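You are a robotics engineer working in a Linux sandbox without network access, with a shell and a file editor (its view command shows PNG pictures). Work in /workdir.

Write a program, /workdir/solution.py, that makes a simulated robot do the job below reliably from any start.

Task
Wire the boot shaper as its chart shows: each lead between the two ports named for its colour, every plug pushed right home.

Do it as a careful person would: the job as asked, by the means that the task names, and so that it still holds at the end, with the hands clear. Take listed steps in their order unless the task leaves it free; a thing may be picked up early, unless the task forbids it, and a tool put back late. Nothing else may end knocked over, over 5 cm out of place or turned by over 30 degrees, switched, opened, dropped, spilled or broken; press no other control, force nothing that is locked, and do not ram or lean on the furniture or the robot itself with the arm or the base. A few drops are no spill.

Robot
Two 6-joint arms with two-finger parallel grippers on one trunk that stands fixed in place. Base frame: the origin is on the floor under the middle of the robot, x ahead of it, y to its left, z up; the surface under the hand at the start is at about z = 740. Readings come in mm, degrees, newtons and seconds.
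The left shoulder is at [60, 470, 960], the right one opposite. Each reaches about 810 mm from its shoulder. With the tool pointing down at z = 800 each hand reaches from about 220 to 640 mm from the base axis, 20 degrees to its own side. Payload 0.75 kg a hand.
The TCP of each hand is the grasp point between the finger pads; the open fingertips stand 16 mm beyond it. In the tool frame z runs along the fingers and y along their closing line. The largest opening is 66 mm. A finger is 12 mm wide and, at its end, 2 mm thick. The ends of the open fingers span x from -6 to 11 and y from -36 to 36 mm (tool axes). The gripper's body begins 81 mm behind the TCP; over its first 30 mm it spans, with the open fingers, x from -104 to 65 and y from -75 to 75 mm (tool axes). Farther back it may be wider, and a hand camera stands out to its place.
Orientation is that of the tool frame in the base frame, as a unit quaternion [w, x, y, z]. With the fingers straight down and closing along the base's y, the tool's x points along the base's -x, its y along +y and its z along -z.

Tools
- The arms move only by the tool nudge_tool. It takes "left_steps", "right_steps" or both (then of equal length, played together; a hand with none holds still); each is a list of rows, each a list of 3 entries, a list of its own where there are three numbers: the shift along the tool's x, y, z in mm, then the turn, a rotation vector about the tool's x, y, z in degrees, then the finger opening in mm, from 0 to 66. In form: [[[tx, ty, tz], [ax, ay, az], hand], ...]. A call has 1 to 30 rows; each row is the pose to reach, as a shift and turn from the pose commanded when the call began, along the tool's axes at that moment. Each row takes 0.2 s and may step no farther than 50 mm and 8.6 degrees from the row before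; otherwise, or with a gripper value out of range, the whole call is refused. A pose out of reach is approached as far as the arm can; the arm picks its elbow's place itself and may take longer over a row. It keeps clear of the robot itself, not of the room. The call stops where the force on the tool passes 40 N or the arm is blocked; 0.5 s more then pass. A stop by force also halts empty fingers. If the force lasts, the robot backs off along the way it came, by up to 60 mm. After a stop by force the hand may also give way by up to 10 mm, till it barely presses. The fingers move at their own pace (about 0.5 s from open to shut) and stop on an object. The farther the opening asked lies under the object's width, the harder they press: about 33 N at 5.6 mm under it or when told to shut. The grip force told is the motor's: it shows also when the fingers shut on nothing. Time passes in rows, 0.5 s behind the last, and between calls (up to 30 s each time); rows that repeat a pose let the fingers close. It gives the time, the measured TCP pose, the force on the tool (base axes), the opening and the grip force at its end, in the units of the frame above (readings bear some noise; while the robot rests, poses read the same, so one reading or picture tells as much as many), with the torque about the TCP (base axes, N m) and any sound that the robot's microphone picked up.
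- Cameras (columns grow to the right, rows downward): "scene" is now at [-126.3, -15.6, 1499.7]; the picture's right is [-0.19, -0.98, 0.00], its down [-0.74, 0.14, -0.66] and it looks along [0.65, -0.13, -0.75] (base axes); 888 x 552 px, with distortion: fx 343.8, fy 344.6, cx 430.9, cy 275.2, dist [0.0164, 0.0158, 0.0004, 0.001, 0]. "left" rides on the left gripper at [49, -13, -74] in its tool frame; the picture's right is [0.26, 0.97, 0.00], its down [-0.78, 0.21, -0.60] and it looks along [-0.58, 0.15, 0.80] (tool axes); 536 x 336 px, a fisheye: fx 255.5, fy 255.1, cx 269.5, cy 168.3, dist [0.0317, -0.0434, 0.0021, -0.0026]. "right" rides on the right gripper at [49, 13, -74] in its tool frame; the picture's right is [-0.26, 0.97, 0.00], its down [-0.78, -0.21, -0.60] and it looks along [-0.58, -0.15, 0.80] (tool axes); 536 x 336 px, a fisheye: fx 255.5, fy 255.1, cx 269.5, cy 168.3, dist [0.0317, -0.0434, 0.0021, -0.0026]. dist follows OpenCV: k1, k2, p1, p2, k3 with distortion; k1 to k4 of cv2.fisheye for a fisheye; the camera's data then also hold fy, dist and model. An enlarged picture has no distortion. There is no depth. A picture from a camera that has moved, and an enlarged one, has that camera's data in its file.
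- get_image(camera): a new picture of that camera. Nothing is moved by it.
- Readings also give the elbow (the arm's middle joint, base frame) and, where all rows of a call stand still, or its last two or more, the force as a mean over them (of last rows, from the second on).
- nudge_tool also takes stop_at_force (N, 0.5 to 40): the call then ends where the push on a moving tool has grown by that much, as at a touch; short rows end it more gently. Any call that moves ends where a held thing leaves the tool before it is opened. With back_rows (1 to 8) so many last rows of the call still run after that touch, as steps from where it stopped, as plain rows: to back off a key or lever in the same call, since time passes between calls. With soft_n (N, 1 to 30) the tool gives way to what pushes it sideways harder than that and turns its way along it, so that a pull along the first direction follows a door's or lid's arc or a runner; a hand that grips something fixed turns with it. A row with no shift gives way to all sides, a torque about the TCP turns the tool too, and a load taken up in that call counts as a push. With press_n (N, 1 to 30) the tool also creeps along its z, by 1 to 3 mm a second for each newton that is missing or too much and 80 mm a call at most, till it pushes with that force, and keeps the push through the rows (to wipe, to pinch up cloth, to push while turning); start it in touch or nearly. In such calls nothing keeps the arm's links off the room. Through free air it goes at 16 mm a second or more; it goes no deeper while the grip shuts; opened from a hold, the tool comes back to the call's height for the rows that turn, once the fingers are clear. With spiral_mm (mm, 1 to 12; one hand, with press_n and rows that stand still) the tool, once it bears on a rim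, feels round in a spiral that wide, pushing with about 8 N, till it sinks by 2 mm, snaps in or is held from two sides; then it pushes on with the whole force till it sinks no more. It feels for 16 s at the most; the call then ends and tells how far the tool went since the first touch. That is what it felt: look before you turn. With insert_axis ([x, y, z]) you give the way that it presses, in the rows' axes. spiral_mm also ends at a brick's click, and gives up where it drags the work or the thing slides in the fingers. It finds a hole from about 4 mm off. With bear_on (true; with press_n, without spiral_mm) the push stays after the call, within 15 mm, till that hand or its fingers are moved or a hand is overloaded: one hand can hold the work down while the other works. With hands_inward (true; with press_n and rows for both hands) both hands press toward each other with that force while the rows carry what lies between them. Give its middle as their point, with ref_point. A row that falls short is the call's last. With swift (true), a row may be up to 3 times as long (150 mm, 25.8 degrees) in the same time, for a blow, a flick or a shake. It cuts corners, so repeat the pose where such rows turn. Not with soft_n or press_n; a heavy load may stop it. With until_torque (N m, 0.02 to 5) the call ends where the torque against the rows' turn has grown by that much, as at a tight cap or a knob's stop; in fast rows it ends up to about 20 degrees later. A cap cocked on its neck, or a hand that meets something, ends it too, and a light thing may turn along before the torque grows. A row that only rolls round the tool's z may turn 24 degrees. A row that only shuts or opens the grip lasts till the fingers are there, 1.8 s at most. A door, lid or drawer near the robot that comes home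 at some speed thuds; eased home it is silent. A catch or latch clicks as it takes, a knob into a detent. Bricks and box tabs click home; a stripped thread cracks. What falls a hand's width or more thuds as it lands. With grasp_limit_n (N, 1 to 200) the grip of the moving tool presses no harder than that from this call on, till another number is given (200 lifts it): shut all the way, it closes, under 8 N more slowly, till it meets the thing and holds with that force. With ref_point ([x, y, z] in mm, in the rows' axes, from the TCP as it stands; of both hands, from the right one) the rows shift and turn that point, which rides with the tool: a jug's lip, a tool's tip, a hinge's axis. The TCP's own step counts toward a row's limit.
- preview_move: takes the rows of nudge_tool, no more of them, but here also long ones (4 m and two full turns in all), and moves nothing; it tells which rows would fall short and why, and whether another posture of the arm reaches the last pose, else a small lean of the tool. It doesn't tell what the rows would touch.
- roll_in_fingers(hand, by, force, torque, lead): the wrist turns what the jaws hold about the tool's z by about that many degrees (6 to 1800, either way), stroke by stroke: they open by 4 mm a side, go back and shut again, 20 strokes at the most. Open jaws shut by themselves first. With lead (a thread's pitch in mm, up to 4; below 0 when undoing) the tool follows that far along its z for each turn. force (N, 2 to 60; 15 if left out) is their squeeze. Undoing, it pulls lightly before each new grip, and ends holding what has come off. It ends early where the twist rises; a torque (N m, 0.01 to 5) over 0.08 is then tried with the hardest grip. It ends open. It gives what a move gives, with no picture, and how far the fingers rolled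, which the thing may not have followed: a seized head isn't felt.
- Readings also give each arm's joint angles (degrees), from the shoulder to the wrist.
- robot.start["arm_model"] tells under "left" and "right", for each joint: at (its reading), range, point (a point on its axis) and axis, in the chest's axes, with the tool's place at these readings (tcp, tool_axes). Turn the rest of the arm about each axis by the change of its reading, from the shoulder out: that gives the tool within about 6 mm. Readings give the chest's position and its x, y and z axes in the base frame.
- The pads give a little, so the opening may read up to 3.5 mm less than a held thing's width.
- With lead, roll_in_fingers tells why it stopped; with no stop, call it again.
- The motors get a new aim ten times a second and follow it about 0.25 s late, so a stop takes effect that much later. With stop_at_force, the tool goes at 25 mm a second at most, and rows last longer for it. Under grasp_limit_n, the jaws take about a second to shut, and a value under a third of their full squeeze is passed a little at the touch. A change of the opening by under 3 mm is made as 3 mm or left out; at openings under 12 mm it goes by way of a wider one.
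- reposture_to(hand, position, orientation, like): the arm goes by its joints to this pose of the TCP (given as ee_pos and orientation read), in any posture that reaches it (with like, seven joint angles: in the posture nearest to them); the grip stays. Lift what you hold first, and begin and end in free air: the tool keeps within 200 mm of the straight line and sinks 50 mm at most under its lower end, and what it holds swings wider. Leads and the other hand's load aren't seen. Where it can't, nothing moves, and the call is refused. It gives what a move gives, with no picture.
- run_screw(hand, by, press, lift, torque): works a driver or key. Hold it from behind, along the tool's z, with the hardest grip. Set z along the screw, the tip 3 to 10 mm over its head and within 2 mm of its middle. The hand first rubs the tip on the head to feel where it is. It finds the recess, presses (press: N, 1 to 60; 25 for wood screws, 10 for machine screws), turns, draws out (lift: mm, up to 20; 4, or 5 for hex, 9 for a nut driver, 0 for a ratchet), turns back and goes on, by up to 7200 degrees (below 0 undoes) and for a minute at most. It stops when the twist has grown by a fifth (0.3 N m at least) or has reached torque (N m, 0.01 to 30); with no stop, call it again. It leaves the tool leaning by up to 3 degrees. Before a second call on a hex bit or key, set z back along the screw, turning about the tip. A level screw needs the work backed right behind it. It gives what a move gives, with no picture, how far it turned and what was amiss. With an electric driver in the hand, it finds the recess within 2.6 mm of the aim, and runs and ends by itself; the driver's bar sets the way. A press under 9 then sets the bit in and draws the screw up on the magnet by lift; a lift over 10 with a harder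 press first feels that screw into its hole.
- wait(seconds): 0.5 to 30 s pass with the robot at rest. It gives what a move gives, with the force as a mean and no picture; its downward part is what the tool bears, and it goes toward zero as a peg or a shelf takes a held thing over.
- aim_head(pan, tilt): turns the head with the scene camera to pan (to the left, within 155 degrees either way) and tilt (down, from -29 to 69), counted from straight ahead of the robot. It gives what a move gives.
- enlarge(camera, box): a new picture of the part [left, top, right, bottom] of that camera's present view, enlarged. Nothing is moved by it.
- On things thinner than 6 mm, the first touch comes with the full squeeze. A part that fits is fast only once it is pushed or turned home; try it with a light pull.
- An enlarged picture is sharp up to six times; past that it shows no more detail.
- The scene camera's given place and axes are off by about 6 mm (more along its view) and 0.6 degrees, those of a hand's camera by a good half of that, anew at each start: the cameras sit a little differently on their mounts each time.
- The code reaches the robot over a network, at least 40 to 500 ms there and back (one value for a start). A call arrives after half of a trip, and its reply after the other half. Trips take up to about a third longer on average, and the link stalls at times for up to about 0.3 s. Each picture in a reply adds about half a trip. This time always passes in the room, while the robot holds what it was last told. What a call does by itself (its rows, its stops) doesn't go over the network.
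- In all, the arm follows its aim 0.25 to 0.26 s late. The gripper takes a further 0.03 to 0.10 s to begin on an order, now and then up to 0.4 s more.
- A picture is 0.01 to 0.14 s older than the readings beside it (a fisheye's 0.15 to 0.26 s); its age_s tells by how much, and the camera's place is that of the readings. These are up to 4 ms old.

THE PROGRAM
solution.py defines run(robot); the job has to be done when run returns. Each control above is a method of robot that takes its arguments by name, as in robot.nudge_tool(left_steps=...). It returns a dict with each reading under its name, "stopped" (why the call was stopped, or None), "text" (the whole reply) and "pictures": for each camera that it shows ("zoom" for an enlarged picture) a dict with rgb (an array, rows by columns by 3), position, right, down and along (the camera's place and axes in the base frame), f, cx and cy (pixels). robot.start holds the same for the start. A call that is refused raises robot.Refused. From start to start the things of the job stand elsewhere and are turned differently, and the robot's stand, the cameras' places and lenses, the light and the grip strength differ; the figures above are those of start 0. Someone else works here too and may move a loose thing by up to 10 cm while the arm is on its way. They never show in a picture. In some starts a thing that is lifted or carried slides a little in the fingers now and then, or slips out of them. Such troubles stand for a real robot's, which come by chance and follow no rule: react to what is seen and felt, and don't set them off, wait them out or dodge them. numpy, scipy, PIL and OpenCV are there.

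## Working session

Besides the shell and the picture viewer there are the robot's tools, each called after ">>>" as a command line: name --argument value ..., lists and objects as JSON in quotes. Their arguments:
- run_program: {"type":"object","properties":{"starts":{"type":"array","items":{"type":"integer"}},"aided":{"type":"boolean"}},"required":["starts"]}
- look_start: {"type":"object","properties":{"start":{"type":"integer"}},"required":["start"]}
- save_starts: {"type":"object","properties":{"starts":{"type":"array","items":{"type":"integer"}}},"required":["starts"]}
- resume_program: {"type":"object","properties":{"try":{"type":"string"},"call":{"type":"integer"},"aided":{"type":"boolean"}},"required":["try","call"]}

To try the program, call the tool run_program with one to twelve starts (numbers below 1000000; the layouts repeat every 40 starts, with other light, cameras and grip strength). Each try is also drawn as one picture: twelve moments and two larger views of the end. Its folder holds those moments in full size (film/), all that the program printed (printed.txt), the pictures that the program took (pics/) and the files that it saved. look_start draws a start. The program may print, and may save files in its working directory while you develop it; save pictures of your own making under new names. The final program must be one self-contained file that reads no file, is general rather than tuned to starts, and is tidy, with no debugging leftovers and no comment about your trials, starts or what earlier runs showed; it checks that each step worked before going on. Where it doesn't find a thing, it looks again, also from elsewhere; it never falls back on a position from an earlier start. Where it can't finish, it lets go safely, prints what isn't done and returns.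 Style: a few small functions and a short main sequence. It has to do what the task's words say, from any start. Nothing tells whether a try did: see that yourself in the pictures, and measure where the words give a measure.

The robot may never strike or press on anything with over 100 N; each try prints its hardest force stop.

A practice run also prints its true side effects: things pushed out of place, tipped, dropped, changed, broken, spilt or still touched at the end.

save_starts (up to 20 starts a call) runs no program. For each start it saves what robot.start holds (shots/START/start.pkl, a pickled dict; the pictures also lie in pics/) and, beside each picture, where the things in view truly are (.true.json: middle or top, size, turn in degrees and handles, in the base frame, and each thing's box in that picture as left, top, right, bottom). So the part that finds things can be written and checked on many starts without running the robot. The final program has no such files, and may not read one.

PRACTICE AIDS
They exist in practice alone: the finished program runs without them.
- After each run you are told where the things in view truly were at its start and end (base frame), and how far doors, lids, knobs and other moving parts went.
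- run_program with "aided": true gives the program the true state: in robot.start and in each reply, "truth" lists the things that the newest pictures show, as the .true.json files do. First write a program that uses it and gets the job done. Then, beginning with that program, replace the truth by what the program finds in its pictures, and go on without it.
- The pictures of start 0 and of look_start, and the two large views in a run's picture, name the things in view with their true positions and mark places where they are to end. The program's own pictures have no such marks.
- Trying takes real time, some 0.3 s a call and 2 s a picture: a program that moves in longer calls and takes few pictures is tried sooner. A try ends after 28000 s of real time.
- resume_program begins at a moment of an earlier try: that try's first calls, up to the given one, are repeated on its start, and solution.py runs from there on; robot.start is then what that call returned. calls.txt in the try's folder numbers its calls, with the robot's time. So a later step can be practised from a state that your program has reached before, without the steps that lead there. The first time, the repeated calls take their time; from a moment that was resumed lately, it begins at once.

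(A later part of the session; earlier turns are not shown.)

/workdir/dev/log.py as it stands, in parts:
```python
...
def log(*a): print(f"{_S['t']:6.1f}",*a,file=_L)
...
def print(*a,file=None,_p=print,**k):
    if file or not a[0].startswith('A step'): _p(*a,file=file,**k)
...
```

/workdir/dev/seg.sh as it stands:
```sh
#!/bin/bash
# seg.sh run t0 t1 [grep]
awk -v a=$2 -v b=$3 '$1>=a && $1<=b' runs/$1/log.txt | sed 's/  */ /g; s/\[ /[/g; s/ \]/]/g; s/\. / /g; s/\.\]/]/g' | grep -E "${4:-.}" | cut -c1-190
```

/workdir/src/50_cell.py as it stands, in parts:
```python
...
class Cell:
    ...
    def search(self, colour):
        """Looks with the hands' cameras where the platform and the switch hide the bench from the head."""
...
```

```bash
cd /workdir; dev/seg.sh 041_start69 1150 1270 | cut -c1-185
```

```text
1151.4 ! hardest press of base, trunk or arm so far: 48 N | stopped in row 13 (left hand): F passed its limit at 40 N 
1151.4 move 13 [303.3 71.1 833] err [16.1 7.1 17.7] rot [-1.2 2.8 -0.4] sag [-2.5 2.5 2.5 -1.3 2 2.5] touch
1152.7 ! left hand out of reach, approached as far as the arm can: row 3 (row 3: joint 6 at its end (1 is at the shoulder); short by 14.0 mm and 1.0 degrees) | hardest press of base, tr
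1152.7 push [0 0 -6] err [15.6 7.5 17.6] F [3.4, 10.6, 25.3] g 11.2
1152.7 look v181 pad [7 0.5 -5.3] tilt 83 rot [6 -28 1] [96 71 98] disc d [-0.3 0.1 0.2] 73 tip [15.4 0.3] gap 25.8 pr 26.3 lean [2 1] tz [(831, 25)]
1154.9 ! hardest press of base, trunk or arm so far: 48 N
1154.9 move 4 [301.5 71.4 833.6] err [15.3 5.9 8.7] rot [-0.9 0.6 1.3] sag [-2.5 2.5 2.5 -1.3 1.8 2.5] 
1154.9 look v182 pad [6.7 0.5 -5.2] tilt 83 rot [6 -28 1] [97 84 98] disc d [-0.1 0.1 0.2] 77 tip [15.2 -0.1] gap 25.9 pr 25.9 lean [0 1] tz [(831, 25)]
1157.1 ! hardest press of base, trunk or arm so far: 48 N
1157.1 move 4 [301.4 71.3 833.6] err [15.3 5.5 8.3] rot [-0.6 0.5 1.3] sag [-2.5 2.5 2.5 -1.3 1.8 2.5] 
1157.1 look v183 pad [6.7 0.5 -5.3] tilt 83 rot [6 -28 1] [96 91 93] disc d [-0.2 -0 0] 72 tip [15.4 -0.1] gap 25.8 pr 25.8 lean [0 1] tz [(831, 25)]
1159.3 ! hardest press of base, trunk or arm so far: 48 N
1159.3 move 4 [301.3 71.2 833.4] err [15.4 5.4 8] rot [-0.5 0.4 1.4] sag [-2.5 2.5 2.5 -1.3 1.8 2.5] 
1159.3 look v184 pad [6.9 0.4 -5.3] tilt 83 rot [6 -28 1] [97 89 97] disc d [-0.1 0.1 0.2] 73 tip [15.3 -0] gap 25.6 pr 25.6 lean [0 0] tz [(831, 25)]
1161.6 ! hardest press of base, trunk or arm so far: 48 N
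1161.6 move 4 [301 71.5 833.6] err [15 5.7 8.3] rot [-0.6 0.1 1.5] sag [-2.5 2.5 2.5 -1.3 1.8 2.5] 
1161.6 look v185 pad [7 0.5 -5.3] tilt 83 rot [6 -28 1] [98 96 97] disc d [-0.2 0.1 0.1] 70 tip [15.4 0.1] gap 25.9 pr 25.9 lean [-1 0] tz [(831, 25)]
1164.5 ! the left wrist leant on something, up to 11 N | hardest press of base, trunk or arm so far: 48 N | stopped in row 10 (left hand): F passed its limit at 40 N 
1164.5 move 13 [303.2 72.3 833.6] err [17.4 11.4 18.1] rot [-1.2 2.1 0.8] sag [-2.5 2.5 2.5 -1.3 1.8 2.5] touch
1165.6 ! left hand out of reach, approached as far as the arm can: row 2 (row 2: joint 6 at its end (1 is at the shoulder); short by 8.0 mm and 1.0 degrees) | the left wrist leant on so
1165.6 push [0 0 -6] err [17.3 11.3 18.2] F [-6.8, 15.5, 25.2] g 11.2
1165.6 look v186 pad [7.1 0.6 -5] tilt 83 rot [6 -28 1] [98 81 97] disc d [-0.2 -0.2 -0.5] 70 tip [17 0.2] gap 26.9 pr 27.3 lean [1 2] tz [(831, 26)]
1167.8 ! the left wrist leant on something, up to 12 N | hardest press of base, trunk or arm so far: 48 N
1167.8 move 4 [299.4 75.1 833.5] err [13.3 5.1 8.8] rot [-1 0.6 1.2] sag [-2.5 2.5 2.5 -1.2 1.6 2.5] 
1167.8 look v187 pad [6.9 0.5 -5] tilt 83 rot [6 -28 1] [96 93 93] disc d [-0.1 -0.1 -0.2] 73 tip [13.8 3.2] gap 28.0 pr 28.0 lean [0 2] tz [(831, 25)]
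1170.0 ! hardest press of base, trunk or arm so far: 48 N
1170.0 move 4 [298.2 75.4 831.9] err [12.2 5.9 6.9] rot [-0.6 0.7 1] sag [-2.5 2.5 2.5 -1.2 1.4 2.5] 
1170.0 look v188 pad [6.9 0.6 -4.8] tilt 83 rot [6 -28 1] [96 86 97] disc d [-0.2 -0.1 -0.3] 76 tip [12.6 4.9] gap 26.7 pr 26.8 lean [0 1] tz [(829, 24)]
1172.2 ! hardest press of base, trunk or arm so far: 48 N
1172.2 move 4 [297.3 75.1 830.5] err [11.5 5.9 5.6] rot [0 0.8 0.6] sag [-2.5 2.5 2.4 -1.7 1.7 2.5] 
1172.2 look v189 pad [6.9 0.8 -5] tilt 83 rot [6 -28 1] [98 87 95] disc d [-0.1 -0.2 -0.3] 73 tip [11.8 6] gap 25.7 pr 25.7 lean [0 0] tz [(828, 23)]
1174.2 ! hardest press of base, trunk or arm so far: 48 N
1174.2 move 3 [299.3 76.5 830.3] err [13.8 7.7 5.6] rot [-0.2 2.1 0.9] sag [-2.5 2.5 2.2 -1.9 1.7 2.5] 
1174.2 look v190 pad [7.1 0.6 -4.9] tilt 83 rot [6 -28 1] [98 74 95] disc d [-0.1 -0.1 -0.3] 75 tip [13 7.5] gap 26.5 pr 26.9 lean [2 1] tz [(828, 23)]
1177.7 ! hardest press of base, trunk or arm so far: 48 N | stopped in row 12 (left hand): F passed its limit at 40 N 
1177.7 move 13 [302.4 75.8 830.4] err [16.6 11.8 16.2] rot [-0.9 4.2 0.4] sag [-2.5 2.5 2.2 -1.9 1.7 2.5] touch
1178.9 ! left hand out of reach, approached as far as the arm can: row 3 (row 3: joint 6 at its end (1 is at the shoulder); short by 15.0 mm and 2.0 degrees) | hardest press of base, tr
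1178.9 push [0 0 -6] err [15.8 11.6 16.2] F [-4.6, 18.1, 33.7] g 11.2
1178.9 look v191 pad [7.2 0.6 -4.3] tilt 83 rot [5 -28 1] [97 80 95] disc d [-0.2 0.1 0] 80 tip [15 5.7] gap 26.3 pr 27.0 lean [3 1] tz [(828, 23)]
1178.9 ENTERED False az -100 q [-38 58 113 -126 103 172]
1181.1 ! hardest press of base, trunk or arm so far: 48 N
1181.1 move 4 [293.7 75.8 829] err [8.5 6.9 0.4] rot [0.4 2 0.6] sag [-2.5 2.5 2.2 -1.9 1.7 2.5] touch
1181.1 look v192 pad [6.9 0.5 -5.2] tilt 83 rot [5 -28 1] [95 87 93] disc d [0 -0 -0.1] 83 tip [7.4 8] gap 25.0 pr 25.0 lean [0 0] tz [(826, 21)]
1181.1 DRAWN True
1183.1 ! hardest press of base, trunk or arm so far: 48 N
1183.1 move 3 [290.6 79 832.4] err [4.6 6.3 -7.8] rot [1.5 2.6 0.1] sag [-2.5 2.5 2.2 -1.9 1.7 2.5] touch
1183.1 RECOVER Trouble('the plug did not go right home in START SWITCH OUT')
1190.5 ! hardest press of base, trunk or arm so far: 48 N
1194.7 ! hardest press of base, trunk or arm so far: 48 N
1194.7 move 33 [334.9 203.7 790.6] err [-7 12 -9.6] rot [4.5 8.3 -2.6] sag [-2.5 2.5 2.2 -1.9 1.7 2.5] 
1196.2 ! hardest press of base, trunk or arm so far: 48 N
1196.2 move 2 [336.5 200.9 776.1] err [-5.4 9.2 2.9] rot [3.6 7.2 -2.6] sag [-2.5 2.5 2.2 -1.9 1.7 2.5] 
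1197.4 ! hardest press of base, trunk or arm so far: 48 N
1197.4 grip 0 4 -> 12.1 5.0 [337 200.3 775.2]
1199.5 ! hardest press of base, trunk or arm so far: 48 N
1199.5 move 5 [332.2 214.9 760.2] err [-6.3 6.5 4] rot [3.4 7 -2.3] sag [-2.5 2.5 2.2 -1.9 1.7 2.5] touch
1200.7 ! hardest press of base, trunk or arm so far: 48 N
1201.9 ! hardest press of base, trunk or arm so far: 48 N
1201.9 down [331.9 218.1 760.3] err [-6.4 8.7 5.1] F [-11.3, 12.4, 5.3] dt 4.5 g 12.1
1203.4 ! hardest press of base, trunk or arm so far: 48 N
1203.4 grip 25 200 -> 24.7 0.0 [330.8 218.2 761.1]
1205.6 ! hardest press of base, trunk or arm so far: 48 N
1205.6 move 5 [334.4 189.1 785.5] err [-6.9 11.5 -11.1] rot [4.7 8.4 -2.3] sag [-2.5 2.5 2.2 -1.9 1.7 2.5] touch
1205.6 TROUBLE Trouble('the plug did not go right home in START SWITCH OUT')
1211.8 ! hardest press of base, trunk or arm so far: 48 N
1211.8 move 24 [316.1 431 1033.2] err [16.1 -9 -6.8] rot [-1.8 7.8 -4.9] sag [-2.5 2.5 2.2 -1.9 1.7 2.5] 
1212.8 ! hardest press of base, trunk or arm so far: 48 N
1212.8 SURVEY v193 black (327,187,746 y84 p0) | true [482, 50, 797]t0 [326, 189, 746]t90
1212.8 conf (327,187,746 y84 p0)3.9/0.98 (327,187,746 y84 p0)3.7/0.91 (319,189,760 y60 p-40)2.5/0.82 (325,179,745 y-114 p0)2.6/0.59 (326,178,745 y-114 p0)2.6/0.65 (317,175,758 y-90 p-40
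1212.8 PLAN left (327,187,746 y84 p0) t55/0 c26 -> START SWITCH OUT
1222.5 ! hardest press of base, trunk or arm so far: 48 N
1222.5 RECOVER Trouble('the left arm was held up')
1225.0 ! hardest press of base, trunk or arm so far: 48 N
1225.0 grip 39 200 -> 39.1 0.1 [315.5 134.6 796.3]
1227.2 ! hardest press of base, trunk or arm so far: 48 N
1227.2 move 5 [298.9 105.6 801.6] err [-33.2 4.6 -34.9] rot [5.1 7.3 -3.3] sag [-2.5 2.5 2.2 -1.9 1.7 2.5] touch
1227.2 TROUBLE Trouble('the left arm was held up')
1233.8 ! hardest press of base, trunk or arm so far: 48 N
1233.8 move 26 [284.5 426.3 1017.6] err [-15.5 -13.7 -22.4] rot [-1 6.8 -4.7] sag [-0.9 0.8 0.4 -0.6 0.6 0.7] 
1234.7 ! hardest press of base, trunk or arm so far: 48 N
1234.7 SURVEY v194 black (327,187,746 y84 p0) | true [482, 50, 797]t0 [326, 189, 746]t90
1234.7 conf (328,187,745 y84 p0)3.8/0.98 (328,187,745 y84 p0)3.7/0.93 (319,179,758 y60 p-40)2.6/0.76 (326,178,744 y-114 p0)2.5/0.60 (326,178,744 y-114 p0)2.5/0.64 (318,175,757 y-90 p-40
1234.7 PLAN left (327,187,746 y84 p0) t55/0 c43 -> START SWITCH OUT
1244.5 ! hardest press of base, trunk or arm so far: 48 N
1244.5 RECOVER Trouble('the left arm was held up')
1246.2 ! hardest press of base, trunk or arm so far: 48 N
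1246.2 grip 34 200 -> 34.2 0.1 [321.7 134.3 796.8]
1246.2 TROUBLE Trouble("out of the left arm's reach")
1252.6 ! hardest press of base, trunk or arm so far: 48 N
1252.6 move 25 [283.8 423.9 1017.2] err [-16.2 -16.1 -22.8] rot [-0.9 7 -5] sag [-0.5 0.7 0.4 -0.7 0.5 0.9] 
1253.5 ! hardest press of base, trunk or arm so far: 48 N
1253.5 SURVEY v195 black (327,187,746 y84 p0) | true [482, 50, 797]t0 [326, 189, 746]t90
1253.5 conf (328,187,745 y84 p0)3.8/0.97 (328,187,745 y84 p0)3.7/0.92 (320,189,759 y60 p-40)2.8/0.82 (326,179,744 y-114 p0)2.5/0.59 (326,179,744 y-114 p0)2.6/0.60 (318,175,757 y-90 p-40
1253.5 PLAN left (327,187,746 y84 p0) t72/0 c0 -> (358,-80,747 y-90 p10) START SWITCH OUT
1262.7 ! hardest press of base, trunk or arm so far: 48 N
1262.7 RECOVER Trouble('the left arm was held up')
1263.9 ! hardest press of base, trunk or arm so far: 48 N
1263.9 grip 30 200 -> 30.1 0.1 [288.8 160.9 808.5]
1266.0 ! hardest press of base, trunk or arm so far: 48 N
1266.0 move 5 [258.3 149.3 831.1] err [-33.2 10.5 -27.7] rot [5.3 5.7 -3.5] sag [-2.5 2.5 2.2 -1.9 1.7 2.5] touch
1266.0 TROUBLE Trouble('the left arm was held up')
```

```bash
cd /workdir; cat src/50*; grep -n "settle" src/*.py
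```

```text
# ---------------------------------------------------------------- what is known of the bench

AHEAD = Pose((540, 50, BENCH))


def hand_points(opening):
    """Points all over the hand, in the tool's frame, and the extra room that each should have."""
    fingers = [(3 + sx * (5 + 0.35 * d), sy * (opening / 2 + y), 16 - d) for d in (0, 10, 22, 36, 50, 70)
               for y in (0, 3 + min(0.45 * d, 20)) for sx in (-1, 1) for sy in (-1, 1)]
    rail, mount = ((-24, 24), (-76, 76), (-100, -74)), ((-112, -20), (-23, 23), (-135, -92))
    camera, wrist = ((42, 66), (-26, 26), (-96, -70)), ((-32, 32), (-32, 32), (-210, -100))
    body = [point for block in (rail, mount, camera, wrist)
            for point in product(*(np.linspace(a, b, (b - a) // 33 + 2) for a, b in block))]
    return np.array(fingers + body), np.r_[np.zeros(len(fingers)), np.full(len(body), 5.0)]


def parking(hand):
    return Pose((300, np.sign(SHOULDERS[hand][1]) * 440, 1040), axes((-1, 0, 0), -UP))


def ray_gap(view, a, b):
    """How far point b lies from the line of sight to point a."""
    return np.linalg.norm(np.cross(unit(a - view.pose.p), b - view.pose.p))


def at_height(view, points, z):
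    """Where the lines of sight to these points have this height."""
    return points + (view.pose.p - points) * (z - points[..., 2:]) / (view.pose.p[2] - points[..., 2:])


class Cell:
    """The arms, the rig, the ports whose plugs are home, and the plugs and cables last seen lying about."""

    def __init__(self, robot):
        self.robot = robot
        self.arms = {hand: Arm(robot, hand) for hand in HANDS}
        self.rig, self.wide, self.view = AHEAD, None, None
        self.shift, self.shifts = np.zeros(3), []
        self.filled, self.covered, self.loose, self.cables = {}, {}, {}, {}
        self.tries, self.clearings, self.setbacks = Counter(), Counter(), Counter()
        self.misses, self.taken, self.bad_spots = [], [], []

    def port(self, name):
        return self.rig @ Pose((*PORTS[name], DECK))

    def expect(self, arm, name):
        """Where this arm, whose readings are off, will find the port, going by those that it filled in the same row."""
        errors = [other.error for other in self.filled.values()
                  if other.arm is arm and abs(PORTS[other.port][0] - PORTS[name][0]) < 50]
        return self.port(name).shifted(np.sum(errors, 0) / (len(errors) + 0.3))

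    def open_ports(self, colour):
        return [name for name in CHART[colour] if name not in self.filled]

    def due_ports(self, colour):
        """The ports that this lead may go into now.

        A finished lead sags over the port that it spans, so that one is filled before. The switch's lead is fastened at
        the far port first, lest it come to lie over the hand.
        """
        ports = self.open_ports(colour)
        if colour not in SPANNED:
            return ports[-1:]
        return [port for port in ports if SPANNED[colour] in self.filled or port in SPANNED.values()]

    def anchor(self, colour):
        """Where the lead is already fast, or None."""
        return next((self.port(name).p for name in CHART[colour] if name in self.filled), None)

    def room(self, points):
        """How far each point stays off the rig, the plugs in it and the robot's platform."""
        posts = [(x - 8, x + 8, y - 8, y + 8, DECK + 55) for name, (x, y) in PORTS.items() if name in self.filled]
        boxes = np.array([((x0, y0, -99), (x1, y1, top)) for x0, x1, y0, y1, top in SOLIDS + posts])
        platform = np.maximum(points[..., 0] - PLATFORM_EDGE, points[..., 2] - PLATFORM_TOP)
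        return np.minimum(clearance(self.rig.inv(points), boxes), platform)

    def snags(self, points):
        """Whether any of these points is where the cable of a finished lead may arch."""
        ends = [np.array([PORTS[name] for name in CHART[colour]]) for colour in CHART if not self.open_ports(colour)]
        boxes = np.array([((*xy.min(0) - (45, 10), 0), (*xy.max(0) + (45, 10), DECK + 110)) for xy in ends])
        return bool(ends) and clearance(self.rig.inv(points), boxes).min() < 0

    def bench(self, z):
        """A grid over the part of the bench where the leads can be."""
        x, y = self.rig.p[:2].round()
        return plane((max(PLATFORM_EDGE - 30, x - 330), y - 580), (x + 110, y + 580), z)

    def travel(self, arm, goal, load=None):
        """Takes the tool to goal over the obstacles; with a load, whose far end is this point, as low as it can."""
        points = np.vstack([hand_points(arm.opening)[0], np.zeros(3) if load is None else load])

        def cost(height):
            rooms = np.array([self.room(forward(arm.hand, q)(points)).min() for q in routes[height]])
            return 3 * (np.maximum(25 - rooms, 0) ** 2).sum() + height

        heights = range(920 if load is None else 840, 1030, 25)
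        routes = {height: route_over(arm.hand, arm.joints, arm.solve(goal), height) for height in heights}
        arm.follow(routes[min(routes, key=cost)], step=45.0)

    def park(self, arm):
        pose = parking(arm.hand)
        if np.linalg.norm(arm.pose.p - pose.p) > 30:
            sag = arm.sag
            self.travel(arm, pose)
            arm.settle(pose)
            arm.sag = sag

    def clear(self):
        for arm in self.arms.values():
            self.park(arm)

    def prepare(self):
        self.clear()
        for arm in self.arms.values():
            arm.calibrate()
        self.find_rig()

    def enlarge(self, low, high):
        """The head camera's view between these corners."""
        box = np.r_[np.maximum(low, 0), np.minimum(high, self.wide.rgb.shape[1::-1])].astype(int).tolist()
        return View(self.robot.enlarge(camera="scene", box=box)["pictures"]["zoom"], self.shift)

    def find_rig(self):
        for pan, tilt in ((0, 55), (-12, 48), (12, 48)):
            self.robot.aim_head(pan=pan, tilt=tilt)
            self.wide = View(self.robot.get_image(camera="scene")["pictures"]["scene"])
            names = sorted(PORTS, key=lambda name: name != "START")
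            self.rig, contrasts = match_rig(self.wide, AHEAD, (60, 100, 0, 0, 0, 3), names)
            if (contrasts > 0.2).sum() >= 7:
                return
        raise Trouble("the boot shaper was not found")

    def survey(self):
        """Looks over the bench from the head, whose view is shifted to agree with what the hands have seen so far."""
        self.clear()
        if self.shifts:
            change = np.median(self.shifts, 0) * (1, 1, 0) - self.shift
            self.shift = self.shift + change
            self.rig, self.wide.pose = self.rig.shifted(change), self.wide.pose.shifted(change)
        x, y, z = self.rig.p
        corners = self.wide.project(list(product((PLATFORM_EDGE, x + 110), (y - 600, y + 600), [z])))
        first, self.view = self.view is None, self.enlarge(corners.min(0), corners.max(0))
        if first:
            self.rig = match_rig(self.view, self.rig, (4, 4, 0, 0, 0, 1), list(PORTS))[0]
        self.filled = {port: plug for port, plug in self.filled.items() if self.holds(port, plug.colour)}
        self.loose = {colour: self.candidates(self.view, colour)[:len(self.open_ports(colour))] for colour in CHART}
        self.cables = self.trace(self.view, self.bench(BENCH + 2))
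        self.covered = {port: colour for port, colour in product(PORTS, SPANNED) if self.covers(colour, port)}

    def holds(self, port, colour):
        """Whether the plug still stands in its port, as far as the head can tell."""
        patch = list(product([-4], range(-12, 13, 3), range(2, 35, 4)))
        return colour == "black" or colour_count(self.view, self.port(port)(patch), colour) > 4

    def covers(self, colour, port):
        """Whether this lead, fast at one end, lies on another's open port and may yet be moved off it."""
        movable = len(self.open_ports(colour)) == 1 and self.clearings[colour] < 4
        free = port not in self.filled and port not in CHART[colour]
        return movable and free and colour_count(self.view, self.port(port)(rings(4, 8, 12, 16)), colour) > 2

    def trace(self, view, grid, hiding=()):
        """The maps of the cables over this grid."""
        coarse = grid[::4, ::4]
        bare = np.minimum(self.room(coarse), self.room(at_height(view, coarse, BENCH + 35))) > 10
        for part in hiding:
            corners = hull(view, part)[1]
            bare &= [[outside(corners, uv, 12) for uv in row] for row in view.project(coarse)]
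        bare = bare.repeat(4, 0).repeat(4, 1)[:grid.shape[0], :grid.shape[1]]
        return cable_maps(top_view(view, grid), bare, 90 if hiding else 350)

    def missed(self, colour, pose, within):
        """How often a hand has failed to see a plug here that points this way, give or take so many degrees."""
        return sum(np.linalg.norm(pose.p - other.p) < 15 and angle(pose.R[:, 0], other.R[:, 0]) <= within
                   for name, other in self.misses if name == colour)

    def candidates(self, view, colour, hiding=()):
        """What looks like a loose plug of this colour in a picture of the bench, the likeliest first."""
        if not self.open_ports(colour):
            return []
        error, anchor = 18 if view is self.view else 55, self.anchor(colour)
        fixed = [(self.port(name)((0, 0, z)), error) for name in self.filled for z in (5, 20, 35)]
        fixed += [(self.port(name).p, 16) for name in PORTS if colour == "black"] + [(self.rig(BUTTON), 26)]
        found = []
        for score, pose in spot_plugs(view, colour, self.bench(BENCH + WIDTH[colour] / 2)):
            on_deck = Pose(at_height(view, pose.p, pose.p[2] + DECK), pose.R)
            if self.room(on_deck.p - 12 * UP) < -2 and on_deck.p[0] > PLATFORM_EDGE:
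                pose = on_deck
            possible = self.room(pose.p) > -4 and (anchor is None or distance(pose.p, anchor) < SPAN + 20)
            plain = view is self.view or distance(pose.p, view.pose.p) < 300
            plain &= all(outside(hull(view, part)[1], view.project(pose.p), 0) for part in hiding)
            if possible and plain and all(ray_gap(view, pose.p, point) > radius for point, radius in fixed):
                shaded = colour == "black" and self.room(pose.p) < 18
                found.append((score * 0.7 ** (self.missed(colour, pose, 180) + shaded), pose))
        return [pose for score, pose in sorted(found, key=lambda spot: -spot[0]) if score > 0.25]

    def examine(self, view, colour, guess):
        """The score and pose of a plug at guess.

        One whose mate is in a port may be standing on its pin's tip. One that a hand missed may point the other way.
        """
        found = []
        for yaw, (roll, pitch) in product((0, 180), [(0, 0), (45, 0)] + [(0, 40)] * (self.anchor(colour) is not None)):
            z = guess.p[2] + pitch * (PIN[colour] + 10) / 72
            way = Pose(at_height(view, guess.p, z), guess.R @ about(2, yaw) @ turn((roll, pitch, 0)))
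            pose, rating = sight(view, colour, swung(way))
            pose = Pose((*at_height(view, pose.p, z)[:2], guess.p[2]), level(pose).R)
            plain = rating[0] > (0.72 if colour == "black" else 0.6)
            doubt = 0.4 * self.missed(colour, pose, 45) or -0.6 * bool(self.missed(colour, pose, 180))
            found.append((rating @ WEIGHTS * plain - doubt, pose))
        return max(found, key=lambda sighting: sighting[0])

    def confirm(self, colour, view=None, hiding=()):
        """Keeps those candidates that prove to be plugs, in the given picture or else in close-ups from the head."""
        plugs = []
        for guess in self.candidates(view or self.view, colour, hiding)[:7]:
            middle = self.wide.project(guess.p)
            score, pose = self.examine(view or self.enlarge(middle - (74, 46), middle + (74, 46)), colour, guess)
            if score > 2.7 and all(np.linalg.norm(pose.p - plug.p) > 12 for plug in plugs):
                plugs.append(pose)
            if len(plugs) == len(self.open_ports(colour)):
                break
        self.loose[colour] = plugs

    def search(self, colour):
        """Looks with the hands' cameras where the platform and the switch hide the bench from the head."""
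        side = np.sign(sum(PORTS[name][1] for name in CHART[colour]) or 1)
        for y in side * np.array([400, 130, -130, -400]):
            arm, inner = self.arms["left" if y > 0 else "right"], abs(y) < 300
            place = self.rig((-170, y, 200)) if inner else (300, y, 930)
            arm.opening = 66.0
            self.travel(arm, Pose(place, axes((0, np.sign(y), 0), -UP)))
            self.confirm(colour, arm.look((90, 0, 450, 230)), arm.fingers(70.0))
            if inner:
                self.park(arm)
            if self.loose[colour]:
                break
src/40_arm.py:162:    def settle(self, pose):
src/50_cell.py:107:            arm.settle(pose)
```

```bash
cd /workdir; dev/seg.sh 041_start69 1100 1151 | cut -c1-200 | grep -v "look v"; grep -n "out of reach" runs/04*/log.txt runs/039*/log.txt | cut -c1-200 | head -30
```

```text
1100.9 move 5 [307.9 61.9 826.3] err [18.4 -0.1 2.7] rot [-0.6 -0 -0.4] sag [-1.4 -1.7 2.1 -1.5 0.2 2] 
1102.8 ! left hand out of reach, approached as far as the arm can: row 4 (row 4: joint 6 at its end (1 is at the shoulder); short by 5.0 mm and 2.0 degrees)
1102.8 move 4 [307 68.3 832.3] err [18.2 0.8 7.1] rot [1.2 0.4 1.2] sag [-1.4 -1.7 2.1 -1.5 0.2 2] 
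1104.9 move 4 [310.5 69.2 833.5] err [20.8 1.8 8.5] rot [1 -0 1.7] sag [-2.5 -0.4 2.5 -1.5 1.8 2.5] 
1107.3 ! the left wrist leant on something, up to 27 N
1107.3 move 5 [309.3 70.2 834.6] err [19.7 2.7 9.2] rot [0 -0.4 1.8] sag [-2.5 0.6 2.5 -1.5 2.5 2.5] 
1111.0 ! the left wrist leant on something, up to 47 N | hardest press of base, trunk or arm so far: 47 N | stopped in row 14 (left hand): F passed its limit at 40 N 
1111.0 move 15 [308.8 70 835.4] err [19.4 7.1 20] rot [-0.8 -0.6 1.3] sag [-2.5 0.6 2.5 -1.5 2.5 2.5] touch
1113.0 ! the left wrist leant on something, up to 48 N | hardest press of base, trunk or arm so far: 47 N | stopped in row 7 (left hand): the arm was blocked (hand on something outside)
1113.0 push [0 0 -6] err [20.2 7.4 20.3] F [0.5, -0.8, -1.0] g 11.2
1115.4 ! the left wrist leant on something, up to 27 N | hardest press of base, trunk or arm so far: 47 N
1115.4 move 5 [303.8 71.3 834.5] err [14.6 3.7 10.1] rot [-1.2 -1.6 2.1] sag [-2.5 1.4 2.5 -1.5 2.4 2] 
1117.1 ! left hand out of reach, approached as far as the arm can: row 3 (row 3: joint 6 at its end (1 is at the shoulder); short by 7.0 mm and 0.0 degrees) | the left wrist leant on somethi
1117.1 move 4 [302.8 71.5 834.4] err [14.3 2.9 9.1] rot [-0.5 0.4 1.6] sag [-2.5 1.4 2.5 -1.5 2.4 2] 
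1119.3 ! the left wrist leant on something, up to 21 N | hardest press of base, trunk or arm so far: 47 N
1119.3 move 4 [302.7 71.5 834.3] err [14.5 3.2 9.3] rot [-0.6 0.9 1] sag [-2.5 2.2 2.5 -1.3 2.4 2.5] 
1121.5 ! the left wrist leant on something, up to 24 N | hardest press of base, trunk or arm so far: 47 N
1121.5 move 4 [303 71.6 834.4] err [15.2 3.4 9.6] rot [-0.8 0.5 0.9] sag [-2.5 2.5 2.5 -1.3 2.4 2.5] 
1124.7 ! the left wrist leant on something, up to 48 N | hardest press of base, trunk or arm so far: 48 N | stopped in row 11 (left hand): F passed its limit at 40 N 
1124.7 move 13 [304.4 71 834.4] err [16.7 7.7 19.2] rot [-1 0.1 1.1] sag [-2.5 2.5 2.5 -1.3 2.4 2.5] touch
1126.0 ! left hand out of reach, approached as far as the arm can: row 3 (row 3: joint 6 at its end (1 is at the shoulder); short by 16.0 mm and 1.0 degrees) | the left wrist leant on someth
1126.0 push [0 0 -6] err [16 7.8 19.1] F [-1.3, 8.8, 19.4] g 11.2
1128.2 ! the left wrist leant on something, up to 32 N | hardest press of base, trunk or arm so far: 48 N
1128.2 move 4 [301.8 72.7 834.1] err [14.4 5.5 9.2] rot [-0.8 -0.3 1.3] sag [-2.5 2.5 2.5 -1.5 2.4 2.5] 
1130.6 ! hardest press of base, trunk or arm so far: 48 N
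1130.6 move 4 [302.1 72.5 833.5] err [15 5.5 8.6] rot [-0.6 -0.2 1.3] sag [-2.5 2.5 2.5 -1.7 2.5 2.5] 
1132.8 ! hardest press of base, trunk or arm so far: 48 N
1132.8 move 4 [301.2 72.7 832.8] err [14.1 6 7.7] rot [-0.6 0 1.6] sag [-2.5 2.5 2.4 -1.6 2.5 2.5] 
1135.3 ! hardest press of base, trunk or arm so far: 48 N
1135.3 move 4 [301 72.8 832.6] err [14.2 6.3 7.5] rot [-0.3 0 1.8] sag [-2.5 2.5 2.4 -1.6 2.5 2.5] 
1138.5 ! hardest press of base, trunk or arm so far: 48 N | stopped in row 12 (left hand): F passed its limit at 40 N 
1138.5 move 13 [302.9 73.4 832.6] err [15.9 11.8 17.5] rot [-0.9 2.1 0.5] sag [-2.5 2.5 2.4 -1.6 2.5 2.5] touch
1139.9 ! left hand out of reach, approached as far as the arm can: row 3 (row 3: joint 6 at its end (1 is at the shoulder); short by 15.0 mm and 1.0 degrees) | hardest press of base, trunk o
1139.9 push [0 0 -6] err [15.8 10.6 17.7] F [-0.7, -1.4, 1.8] g 11.2
1141.5 ! left hand out of reach, approached as far as the arm can: row 3 (row 3: joint 6 at its end (1 is at the shoulder); short by 5.0 mm and 1.0 degrees) | hardest press of base, trunk or
1141.5 move 4 [301.8 72.7 833.2] err [14.8 4.2 8.3] rot [-1.1 1.4 0.9] sag [-2.5 2.5 2.4 -1.6 2.5 2.5] 
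1143.7 ! hardest press of base, trunk or arm so far: 48 N
1143.7 move 4 [301.6 72.6 833.2] err [14.5 3.8 8.2] rot [-0.9 1.2 1.1] sag [-2.5 2.5 2.5 -1.3 2.5 2.5] 
1145.8 ! hardest press of base, trunk or arm so far: 48 N
1145.8 move 4 [301.3 72.9 833.2] err [14.1 4.2 8.2] rot [-1 1.2 0.8] sag [-2.5 2.5 2.5 -1.3 2.2 2.5] 
1148.0 ! hardest press of base, trunk or arm so far: 48 N
1148.0 move 4 [301.3 73.3 833.2] err [14.1 4.6 8.1] rot [-0.9 1.3 0.7] sag [-2.5 2.5 2.5 -1.3 2 2.5] 
runs/041_start69/log.txt:352:1097.1      ! left hand out of reach, approached as far as the arm can: row 17 (row 17: joint 6 at its end (1 is at the shoulder); short by 6.0 mm and 0.0 degrees)
runs/041_start69/log.txt:357:1102.8      ! left hand out of reach, approached as far as the arm can: row 4 (row 4: joint 6 at its end (1 is at the shoulder); short by 5.0 mm and 2.0 degrees)
runs/041_start69/log.txt:373:1117.1      ! left hand out of reach, approached as far as the arm can: row 3 (row 3: joint 6 at its end (1 is at the shoulder); short by 7.0 mm and 0.0 degrees) | the lef
runs/041_start69/log.txt:384:1126.0      ! left hand out of reach, approached as far as the arm can: row 3 (row 3: joint 6 at its end (1 is at the shoulder); short by 16.0 mm and 1.0 degrees) | the le
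runs/041_start69/log.txt:401:1139.9      ! left hand out of reach, approached as far as the arm can: row 3 (row 3: joint 6 at its end (1 is at the shoulder); short by 15.0 mm and 1.0 degrees) | hardes
runs/041_start69/log.txt:404:1141.5      ! left hand out of reach, approached as far as the arm can: row 3 (row 3: joint 6 at its end (1 is at the shoulder); short by 5.0 mm and 1.0 degrees) | hardest
runs/041_start69/log.txt:418:1152.7      ! left hand out of reach, approached as far as the arm can: row 3 (row 3: joint 6 at its end (1 is at the shoulder); short by 14.0 mm and 1.0 degrees) | hardes
runs/041_start69/log.txt:435:1165.6      ! left hand out of reach, approached as far as the arm can: row 2 (row 2: joint 6 at its end (1 is at the shoulder); short by 8.0 mm and 1.0 degrees) | the lef
runs/041_start69/log.txt:452:1178.9      ! left hand out of reach, approached as far as the arm can: row 3 (row 3: joint 6 at its end (1 is at the shoulder); short by 15.0 mm and 2.0 degrees) | hardes
```

```bash
cd /workdir; cat > dev/t77.py <<'E'
import glob,pickle,re,numpy as np
np.set_printoptions(precision=2,suppress=True,linewidth=200)
S=[]
for f in glob.glob('runs/039_*/log.txt')+glob.glob('runs/04*/log.txt'):
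    if '041_start69' in f: continue
    for l in open(f):
        m=re.search(r'sag \[([^\]]*)\]',l)
        if m: S.append([float(x) for x in m.group(1).split()])
S=np.array(S); print(len(S))
for q in (0,0.2,1,5,50,95,99,99.8,100): print(q,np.percentile(S,q,0))
# final align offsets before a first push
out=[]
for f in sorted(glob.glob('runs/036_*/log.txt')+glob.glob('runs/039_*/log.txt')+glob.glob('runs/04*/log.txt')):
    last=None
    for l in open(f):
        m=re.search(r'look (v\d+).* tip \[([^\]]*)\] gap (-?[\d.]+)',l)
        if m: last=(np.hypot(*[float(x) for x in m.group(2).split()]),m.group(1),float(m.group(3)))
        if re.search(r'push \[ *0 +0 +-6\]',l) and last: out.append((round(last[0],1),f[5:16],last[1],last[2]))
out.sort(); print(len(out),out[-25:])
E
python dev/t77.py; dev/seg.sh 041_start82 40 140 | cut -c1-170 | grep -v "look v.*gap [12][0-9]\.\|hardest press of base, trunk or arm so far: [0-9]* N$"
```

```text
245
0 [-1.3 -2.4 -1.3 -1.  -0.6 -2.5]
0.2 [-1.25 -2.35 -1.3  -0.9  -0.6  -2.06]
1 [-1.07 -2.16 -1.11 -0.76 -0.6  -0.8 ]
5 [-0.2  -2.   -0.78 -0.48 -0.3  -0.5 ]
50 [ 0.  -1.4 -0.3  0.   0.   0. ]
95 [ 0.1  -1.    0.    0.68  0.3   0.5 ]
99 [ 0.2  -0.8   0.1   1.12  0.66  0.71]
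99.8 [ 0.4  -0.7   0.35  2.01  0.85  0.8 ]
100 [ 0.4 -0.6  0.4  2.5  0.9  0.8]
534 [(np.float64(1.3), '041_start79', 'v011', 32.1), (np.float64(1.4), '040_start54', 'v048', 34.1), (np.float64(1.4), '041_start69', 'v060', 34.0), (np.float64(1.4), '041_start81', 'v101', 16.4), (np.float64(1.4), '041_start81', 'v153', 17.3), (np.float64(1.5), '040_start59', 'v089', 14.3), (np.float64(1.6), '041_start82', 'v138', 13.9), (np.float64(1.7), '040_start59', 'v039', 16.6), (np.float64(1.7), '041_start81', 'v158', 16.8), (np.float64(1.8), '036_start46', 'v167', 14.9), (np.float64(1.8), '041_start78', 'v133', 31.7), (np.float64(1.9), '036_start48', 'v060', 15.9), (np.float64(1.9), '041_start82', 'v051', 19.0), (np.float64(2.0), '041_start81', 'v155', 16.1), (np.float64(2.1), '039_start74', 'v174', 19.0), (np.float64(2.4), '041_start81', 'v148', 16.2), (np.float64(2.6), '041_start76', 'v118', 20.0), (np.float64(3.1), '039_start88', 'v045', 31.5), (np.float64(14.2), '041_start69', 'v180', 26.7), (np.float64(14.5), '041_start69', 'v175', 26.0), (np.float64(15.0), '041_start69', 'v190', 26.5), (np.float64(15.4), '041_start69', 'v185', 25.9), (np.float64(15.7), '036_start37', 'v134', 13.9), (np.float64(15.7), '041_start69', 'v170', 26.8), (np.float64(20.2), '041_start69', 'v165', 27.0)]
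 45.7 grip 0 4 -> 14.5 5.7 [334.8 516.4 772.9]
 51.3 down [326.1 535.5 753.7] err [-1.1 2.1 -1.5] F [-0.9, -5.5, 14.5] dt 5.6 g 14.5
 52.5 grip 0 200 -> 13.9 29.6 [325.8 535.4 753.8]
 54.1 held v006 True pad [-3.9 -0.5 1.4] tilt 57 rot [-1 -2 -1] [100 100 100] gap 13.9
 62.4 port v007 HEAT L off [-5.4 12 0.1] exp [0 0 0] -45:4.63 12:6.06 11:6.51 12:6.52 69:4.80
 62.4 look v008 pad [-3.3 -0 1.4] tilt 58 rot [0 -3 -1] [93 63 99] disc d [0.6 -0.2 -0.6] 90 tip [-102.1 27.3] gap 60.5 pr 60.5 lean [13 1] tz []
 68.6 SEEK [84, 84, 84, 53]
 68.6 look v009 pad [-3.4 0.8 0.3] tilt 57 rot [-1 -2 -1] [85 87 90] disc d [-2.9 1.3 5] 84 tip [-9.6 -0.6] gap 36.0 pr 36.0 lean [1 0] tz [(825, 1)]
 70.7 look v010 pad [-3.4 0.7 0.2] tilt 58 rot [-1 -3 -1] [88 83 91] disc d [0 -0 0.3] 85 tip [0.9 -0.5] gap 32.4 pr 33.0 lean [0 0] tz [(822, 0)]
 70.7 FOULED
 73.2 move 6 [581.8 165 841] err [1.8 -0.2 6.1] rot [0.1 -0.3 0.1] sag [-0 -1.4 -0.3 -0 0.2 0.2] touch
 75.8 push [0 0 -6] err [-0.6 -0.1 -3] F [4.8, -1.5, -4.2] g 13.9
 75.8 ENTERED True az 0 q [-41 42 91 94 33 -119]
 79.9 push [0 0 -15] err [0.1 -0.6 0.8] F [4.7, -3.4, -1.3] g 13.9
 79.9 look v012 pad [-3.4 0.8 0.6] tilt 55 rot [-1 0 -1] [84 78 89] disc d [0.2 -0.7 -0.4] 70 tip [2.1 0.2] gap 8.4 pr 8.9 lean [-2 0] tz [(797, 1)]
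 84.1 push [0 1 -21] err [0.2 -0.6 -1.5] F [9.3, -7.0, -3.9] g 13.9
 84.1 look v013 pad [-3.6 0.6 0.2] tilt 54 rot [-1 1 -1] [91 19 96] disc d [-1.2 -0.2 0.5] 67 tip [3.6 0.1] gap 3.1 pr 3.9 lean [-3 1] tz [(793, 1)]
 88.8 push [0 1 -25] err [0.8 -1.3 2.5] F [0.8, -1.5, 0.7] g 13.9
 88.8 look v014 pad [-3.3 0.7 0.1] tilt 55 rot [-1 0 -1] [79 0 98] disc d [-1.2 -0.4 0.2] 62 tip [5.7 0.2] gap 2.0 pr 3.3 lean [-4 1] tz [(792, 1)]
 93.3 ! heard: snap
 93.3 push [0 2 -29] err [0.7 -1.5 2.7] F [-1.9, -0.7, 1.3] g 13.9
 94.5 look v015 pad [-3 1 0.3] tilt 54 rot [-1 1 -1] [72 0 93] disc d [-1.3 -0 0.4] 58 tip [7.2 0.3] gap 1.0 pr 2.6 lean [-4 1] tz [(791, 1)]
 99.5 push [0 2 -32] err [0.7 -1.6 3.4] F [-3.0, 3.0, 2.5] g 13.9
 100.7 look v016 pad [-2.3 1 0.3] tilt 54 rot [-1 1 -1] [70 0 91] disc d [-0.7 -0.1 0.1] 59 tip [7.9 0.1] gap 0.6 pr 2.4 lean [-4 2] tz [(791, 1)]
 103.7 ! stopped in row 10 (left hand): F passed its limit at 40 N 
 103.7 push [0 2 -32] err [1.1 -1.9 4] F [-5.7, 3.1, 4.2] g 13.9
 104.9 look v017 pad [-2 0.8 -0.6] tilt 54 rot [-2 1 -1] [78 0 94] disc d [-0.3 -0.3 0.3] 57 tip [8 0.2] gap 0.1 pr 1.8 lean [-4 1] tz [(791, 0)]
 109.0 push [0 0 12] err [-0.1 -0.1 2.3] F [-2.6, 0.5, -16.2] g 13.9
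 110.4 look v018 pad [-2.4 0.7 0.4] tilt 54 rot [-2 1 -2] [88 100 95] disc d [2 0.4 -0.7] 64 tip [7.3 0.5] gap 3.6 pr 5.3 lean [-5 0] tz [(793, 1)]
 113.7 push [0 0 21] err [0.3 -0.6 1.2] F [-4.7, 0.3, -23.1] g 13.9
 115.0 look v019 pad [-1.8 1.1 0.9] tilt 54 rot [-2 1 -2] [77 88 93] disc d [2.4 0.7 -0.6] 70 tip [5.3 0.7] gap 6.2 pr 7.5 lean [-4 -1] tz [(795, 1)]
 118.5 push [7 0 25] err [0.8 0 2.7] F [-11.4, -0.9, -27.5] g 13.9
 119.9 look v020 pad [-2.2 1 0.7] tilt 56 rot [-1 -1 -2] [73 100 93] disc d [0.3 0.1 -0.2] 69 tip [4.8 0.6] gap 8.6 pr 10.0 lean [-3 -1] tz [(797, 2)]
 123.3 push [-7 0 29] err [-0.2 -0.9 3.2] F [0.6, -0.7, -29.0] g 13.9
 128.2 push [0 7 29] err [1.8 1.2 4.8] F [-2.5, -8.4, -29.0] g 13.9
 133.2 ! heard: pop
 133.2 push [0 -7 29] err [-0.9 -1.4 2] F [-7.6, 8.5, -30.9] g 13.9
 137.0 move 4 [577.8 165.3 841.3] err [-0.5 1.1 -8] rot [0.2 0.6 0.2] sag [-0 -1.4 -0.3 -0 0.2 0.2] touch
 137.0 DRAWN True
 138.9 move 2 [578.2 165 842.5] err [-0.9 0.9 -7.7] rot [0.1 0.6 -0] sag [-0 -1.4 -0.3 -0 0.2 0.2] touch
 138.9 look v025 pad [-2.4 1 0.5] tilt 59 rot [0 -4 0] [69 77 91] disc d [-0.1 0.3 -0.4] 82 tip [-1 0.4] gap 30.7 pr 30.7 lean [0 0] tz [(820, 3)]
 138.9 DRAWN True
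```

```bash
cd /workdir; grep -n "DRAWN\|NECK\|FOULED\|UNPLUG\|leant" runs/041_start7*/log.txt runs/041_start8*/log.txt runs/041_start64/log.txt | cut -c1-200; dev/seg.sh 041_start78 236 330 | cut -c1-200 | head -40
```

```text
runs/041_start70/log.txt:151: 502.8   FOULED
runs/041_start78/log.txt:89: 244.8 UNPLUG blue HEAT R right 25
runs/041_start78/log.txt:137: 330.4   DRAWN True
runs/041_start78/log.txt:138: 330.4   UNPLUGGED HEAT R
runs/041_start79/log.txt:221: 721.6   NECK
runs/041_start80/log.txt:49: 171.6   FOULED
runs/041_start80/log.txt:54: 179.4   FOULED
runs/041_start82/log.txt:19:  70.7   FOULED
runs/041_start82/log.txt:53: 137.0   DRAWN True
runs/041_start82/log.txt:56: 138.9   DRAWN True
 244.8 SURVEY v038 blue (559,-38,748 y-24 p0) | true [568, -35, 748]t92 [532, 38, 789]t0
 244.8 conf (559,-38,747 y-24 p0)3.2/0.86 (559,-38,747 y-24 p0)3.2/0.82 (535,-33,766 y-18 p-40)1.6/0.59 (559,-53,747 y174 p0)1.5/0.14 (558,-38,746 y144 p0)1.2/0.57 (535,-50,767 y168 p-40)1.7
 244.8 TROUBLE Trouble('no way to take the blue lead')
 244.8 SURVEY v039 blue (559,-38,748 y-24 p0) | true [568, -35, 748]t92 [532, 38, 789]t0
 244.8 conf (559,-38,746 y-24 p0)3.2/0.84 (560,-38,746 y-24 p0)3.2/0.81 (535,-33,765 y-18 p-40)1.7/0.58 (562,-41,748 y138 p0)1.8/0.44 (562,-41,748 y138 p0)2.4/0.40 (536,-50,766 y168 p-40)1.7
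 244.8 TROUBLE Trouble('no way to take the blue lead')
 244.8 SURVEY v040 blue (559,-38,748 y-24 p0) | true [568, -35, 748]t92 [532, 38, 789]t0
 244.8 conf (559,-38,747 y-24 p0)3.1/0.86 (559,-38,747 y-24 p0)3.2/0.82 (535,-33,766 y-18 p-40)1.6/0.58 (561,-41,748 y138 p0)2.0/0.45 (561,-41,748 y138 p0)2.4/0.41 (535,-50,767 y168 p-40)1.7
 244.8 TROUBLE Trouble('no way to take the blue lead')
 244.8 UNPLUG blue HEAT R right 25
 270.7 grip 0 200 -> 13.8 32.8 [527.5 32.5 805.9]
 270.7 look v041 pad [0.4 -0.2 3.7] tilt 54 rot [0 1 1] [100 0 99] disc d [-0.1 -1.7 -1.6] 100 tip [1.1 0.6] gap 0.1 pr 0.2 lean [-2 0] tz [(789, 1)]
 273.7 push [0 0 12] err [0.2 0.7 0.7] F [2.0, 3.8, -18.3] g 13.8
 275.1 look v042 pad [0.4 -0.1 4] tilt 54 rot [0 1 1] [100 0 100] disc d [-0.2 0.2 -0.1] 100 tip [2.1 0.7] gap 1.3 pr 1.7 lean [-2 0] tz [(790, 1)]
 278.3 push [0 0 21] err [-0.1 0.9 1.9] F [-4.8, -4.6, -23.7] g 13.8
 279.7 look v043 pad [0.4 -0.4 4.3] tilt 54 rot [0 1 1] [100 67 100] disc d [0.2 -0.4 0.3] 100 tip [2.9 1] gap 3.7 pr 4.5 lean [-2 0] tz [(793, 2)]
 282.2 ! stopped in row 9 (right hand): the arm was blocked
 282.2 push [7 0 25] err [0.1 0.1 1] F [-1.0, -0.5, 1.6] g 13.8
 283.4 look v044 pad [0.5 -0.2 4.7] tilt 54 rot [0 1 1] [100 67 100] disc d [-0.1 0.3 -0.2] 100 tip [3.1 0.9] gap 5.0 pr 5.9 lean [-1 0] tz [(794, 2)]
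 285.9 ! stopped in row 9 (right hand): the arm was blocked
 285.9 push [-7 0 29] err [-0.1 0.7 1.1] F [0.2, 0.4, 1.6] g 13.8
 287.1 look v045 pad [0.3 -0.3 4.6] tilt 55 rot [0 0 1] [100 86 100] disc d [-0 -0 0.1] 100 tip [3.1 0.9] gap 5.9 pr 6.8 lean [-1 1] tz [(795, 2)]
 289.6 ! stopped in row 9 (right hand): the arm was blocked
 289.6 push [0 7 29] err [-0.1 0.1 0.2] F [-0.8, 0.8, 1.3] g 13.8
 290.7 look v046 pad [0.4 -0.5 4.6] tilt 55 rot [1 0 1] [100 67 100] disc d [0 -0 0] 100 tip [3 0.8] gap 6.1 pr 7.0 lean [-1 1] tz [(795, 2)]
 293.3 ! stopped in row 9 (right hand): the arm was blocked
 293.3 push [0 -7 29] err [0.3 -0.5 1.1] F [-1.5, -1.5, 1.3] g 13.8
 294.5 look v047 pad [0.2 -0.6 4.8] tilt 55 rot [0 0 1] [100 100 100] disc d [0.2 -0.2 0] 100 tip [3.3 0.9] gap 7.1 pr 8.1 lean [-1 0] tz [(796, 2)]
 297.1 ! stopped in row 10 (right hand): the arm was blocked
 297.1 push [0 0 29] err [-0.1 0.5 0.8] F [-0.9, 0.1, 1.5] g 13.8
 298.2 look v048 pad [-0.1 -0.4 4.5] tilt 55 rot [0 0 1] [97 92 100] disc d [-0.2 0.3 -0.2] 100 tip [3.3 0.9] gap 7.8 pr 8.8 lean [-1 1] tz [(797, 2)]
 300.8 ! stopped in row 10 (right hand): the arm was blocked
 300.8 push [0 0 29] err [0.1 0.2 0.5] F [-0.7, -0.1, 1.3] g 13.8
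 302.0 look v049 pad [0.1 -0.3 4.7] tilt 55 rot [0 0 1] [97 94 100] disc d [0.1 0 0.1] 100 tip [3.2 0.8] gap 8.3 pr 9.3 lean [-1 1] tz [(797, 2)]
 304.6 ! stopped in row 10 (right hand): the arm was blocked
 304.6 push [7 0 29] err [0.3 0 0.8] F [-2.2, -1.1, 2.0] g 13.8
 305.7 look v050 pad [-0 -0.6 4.6] tilt 56 rot [0 -1 1] [100 94 100] disc d [-0 -0 0.1] 100 tip [3.2 0.8] gap 9.0 pr 10.1 lean [-1 1] tz [(798, 3)]
 308.3 ! stopped in row 9 (right hand): the arm was blocked
 308.3 push [-7 0 29] err [-0.4 0.3 0.5] F [-0.3, 1.5, 1.2] g 13.8
 309.5 look v051 pad [0.1 -0.4 4.6] tilt 56 rot [0 -1 1] [100 95 97] disc d [-0 -0 0.1] 100 tip [2.9 0.7] gap 9.5 pr 10.5 lean [-1 1] tz [(799, 3)]
```

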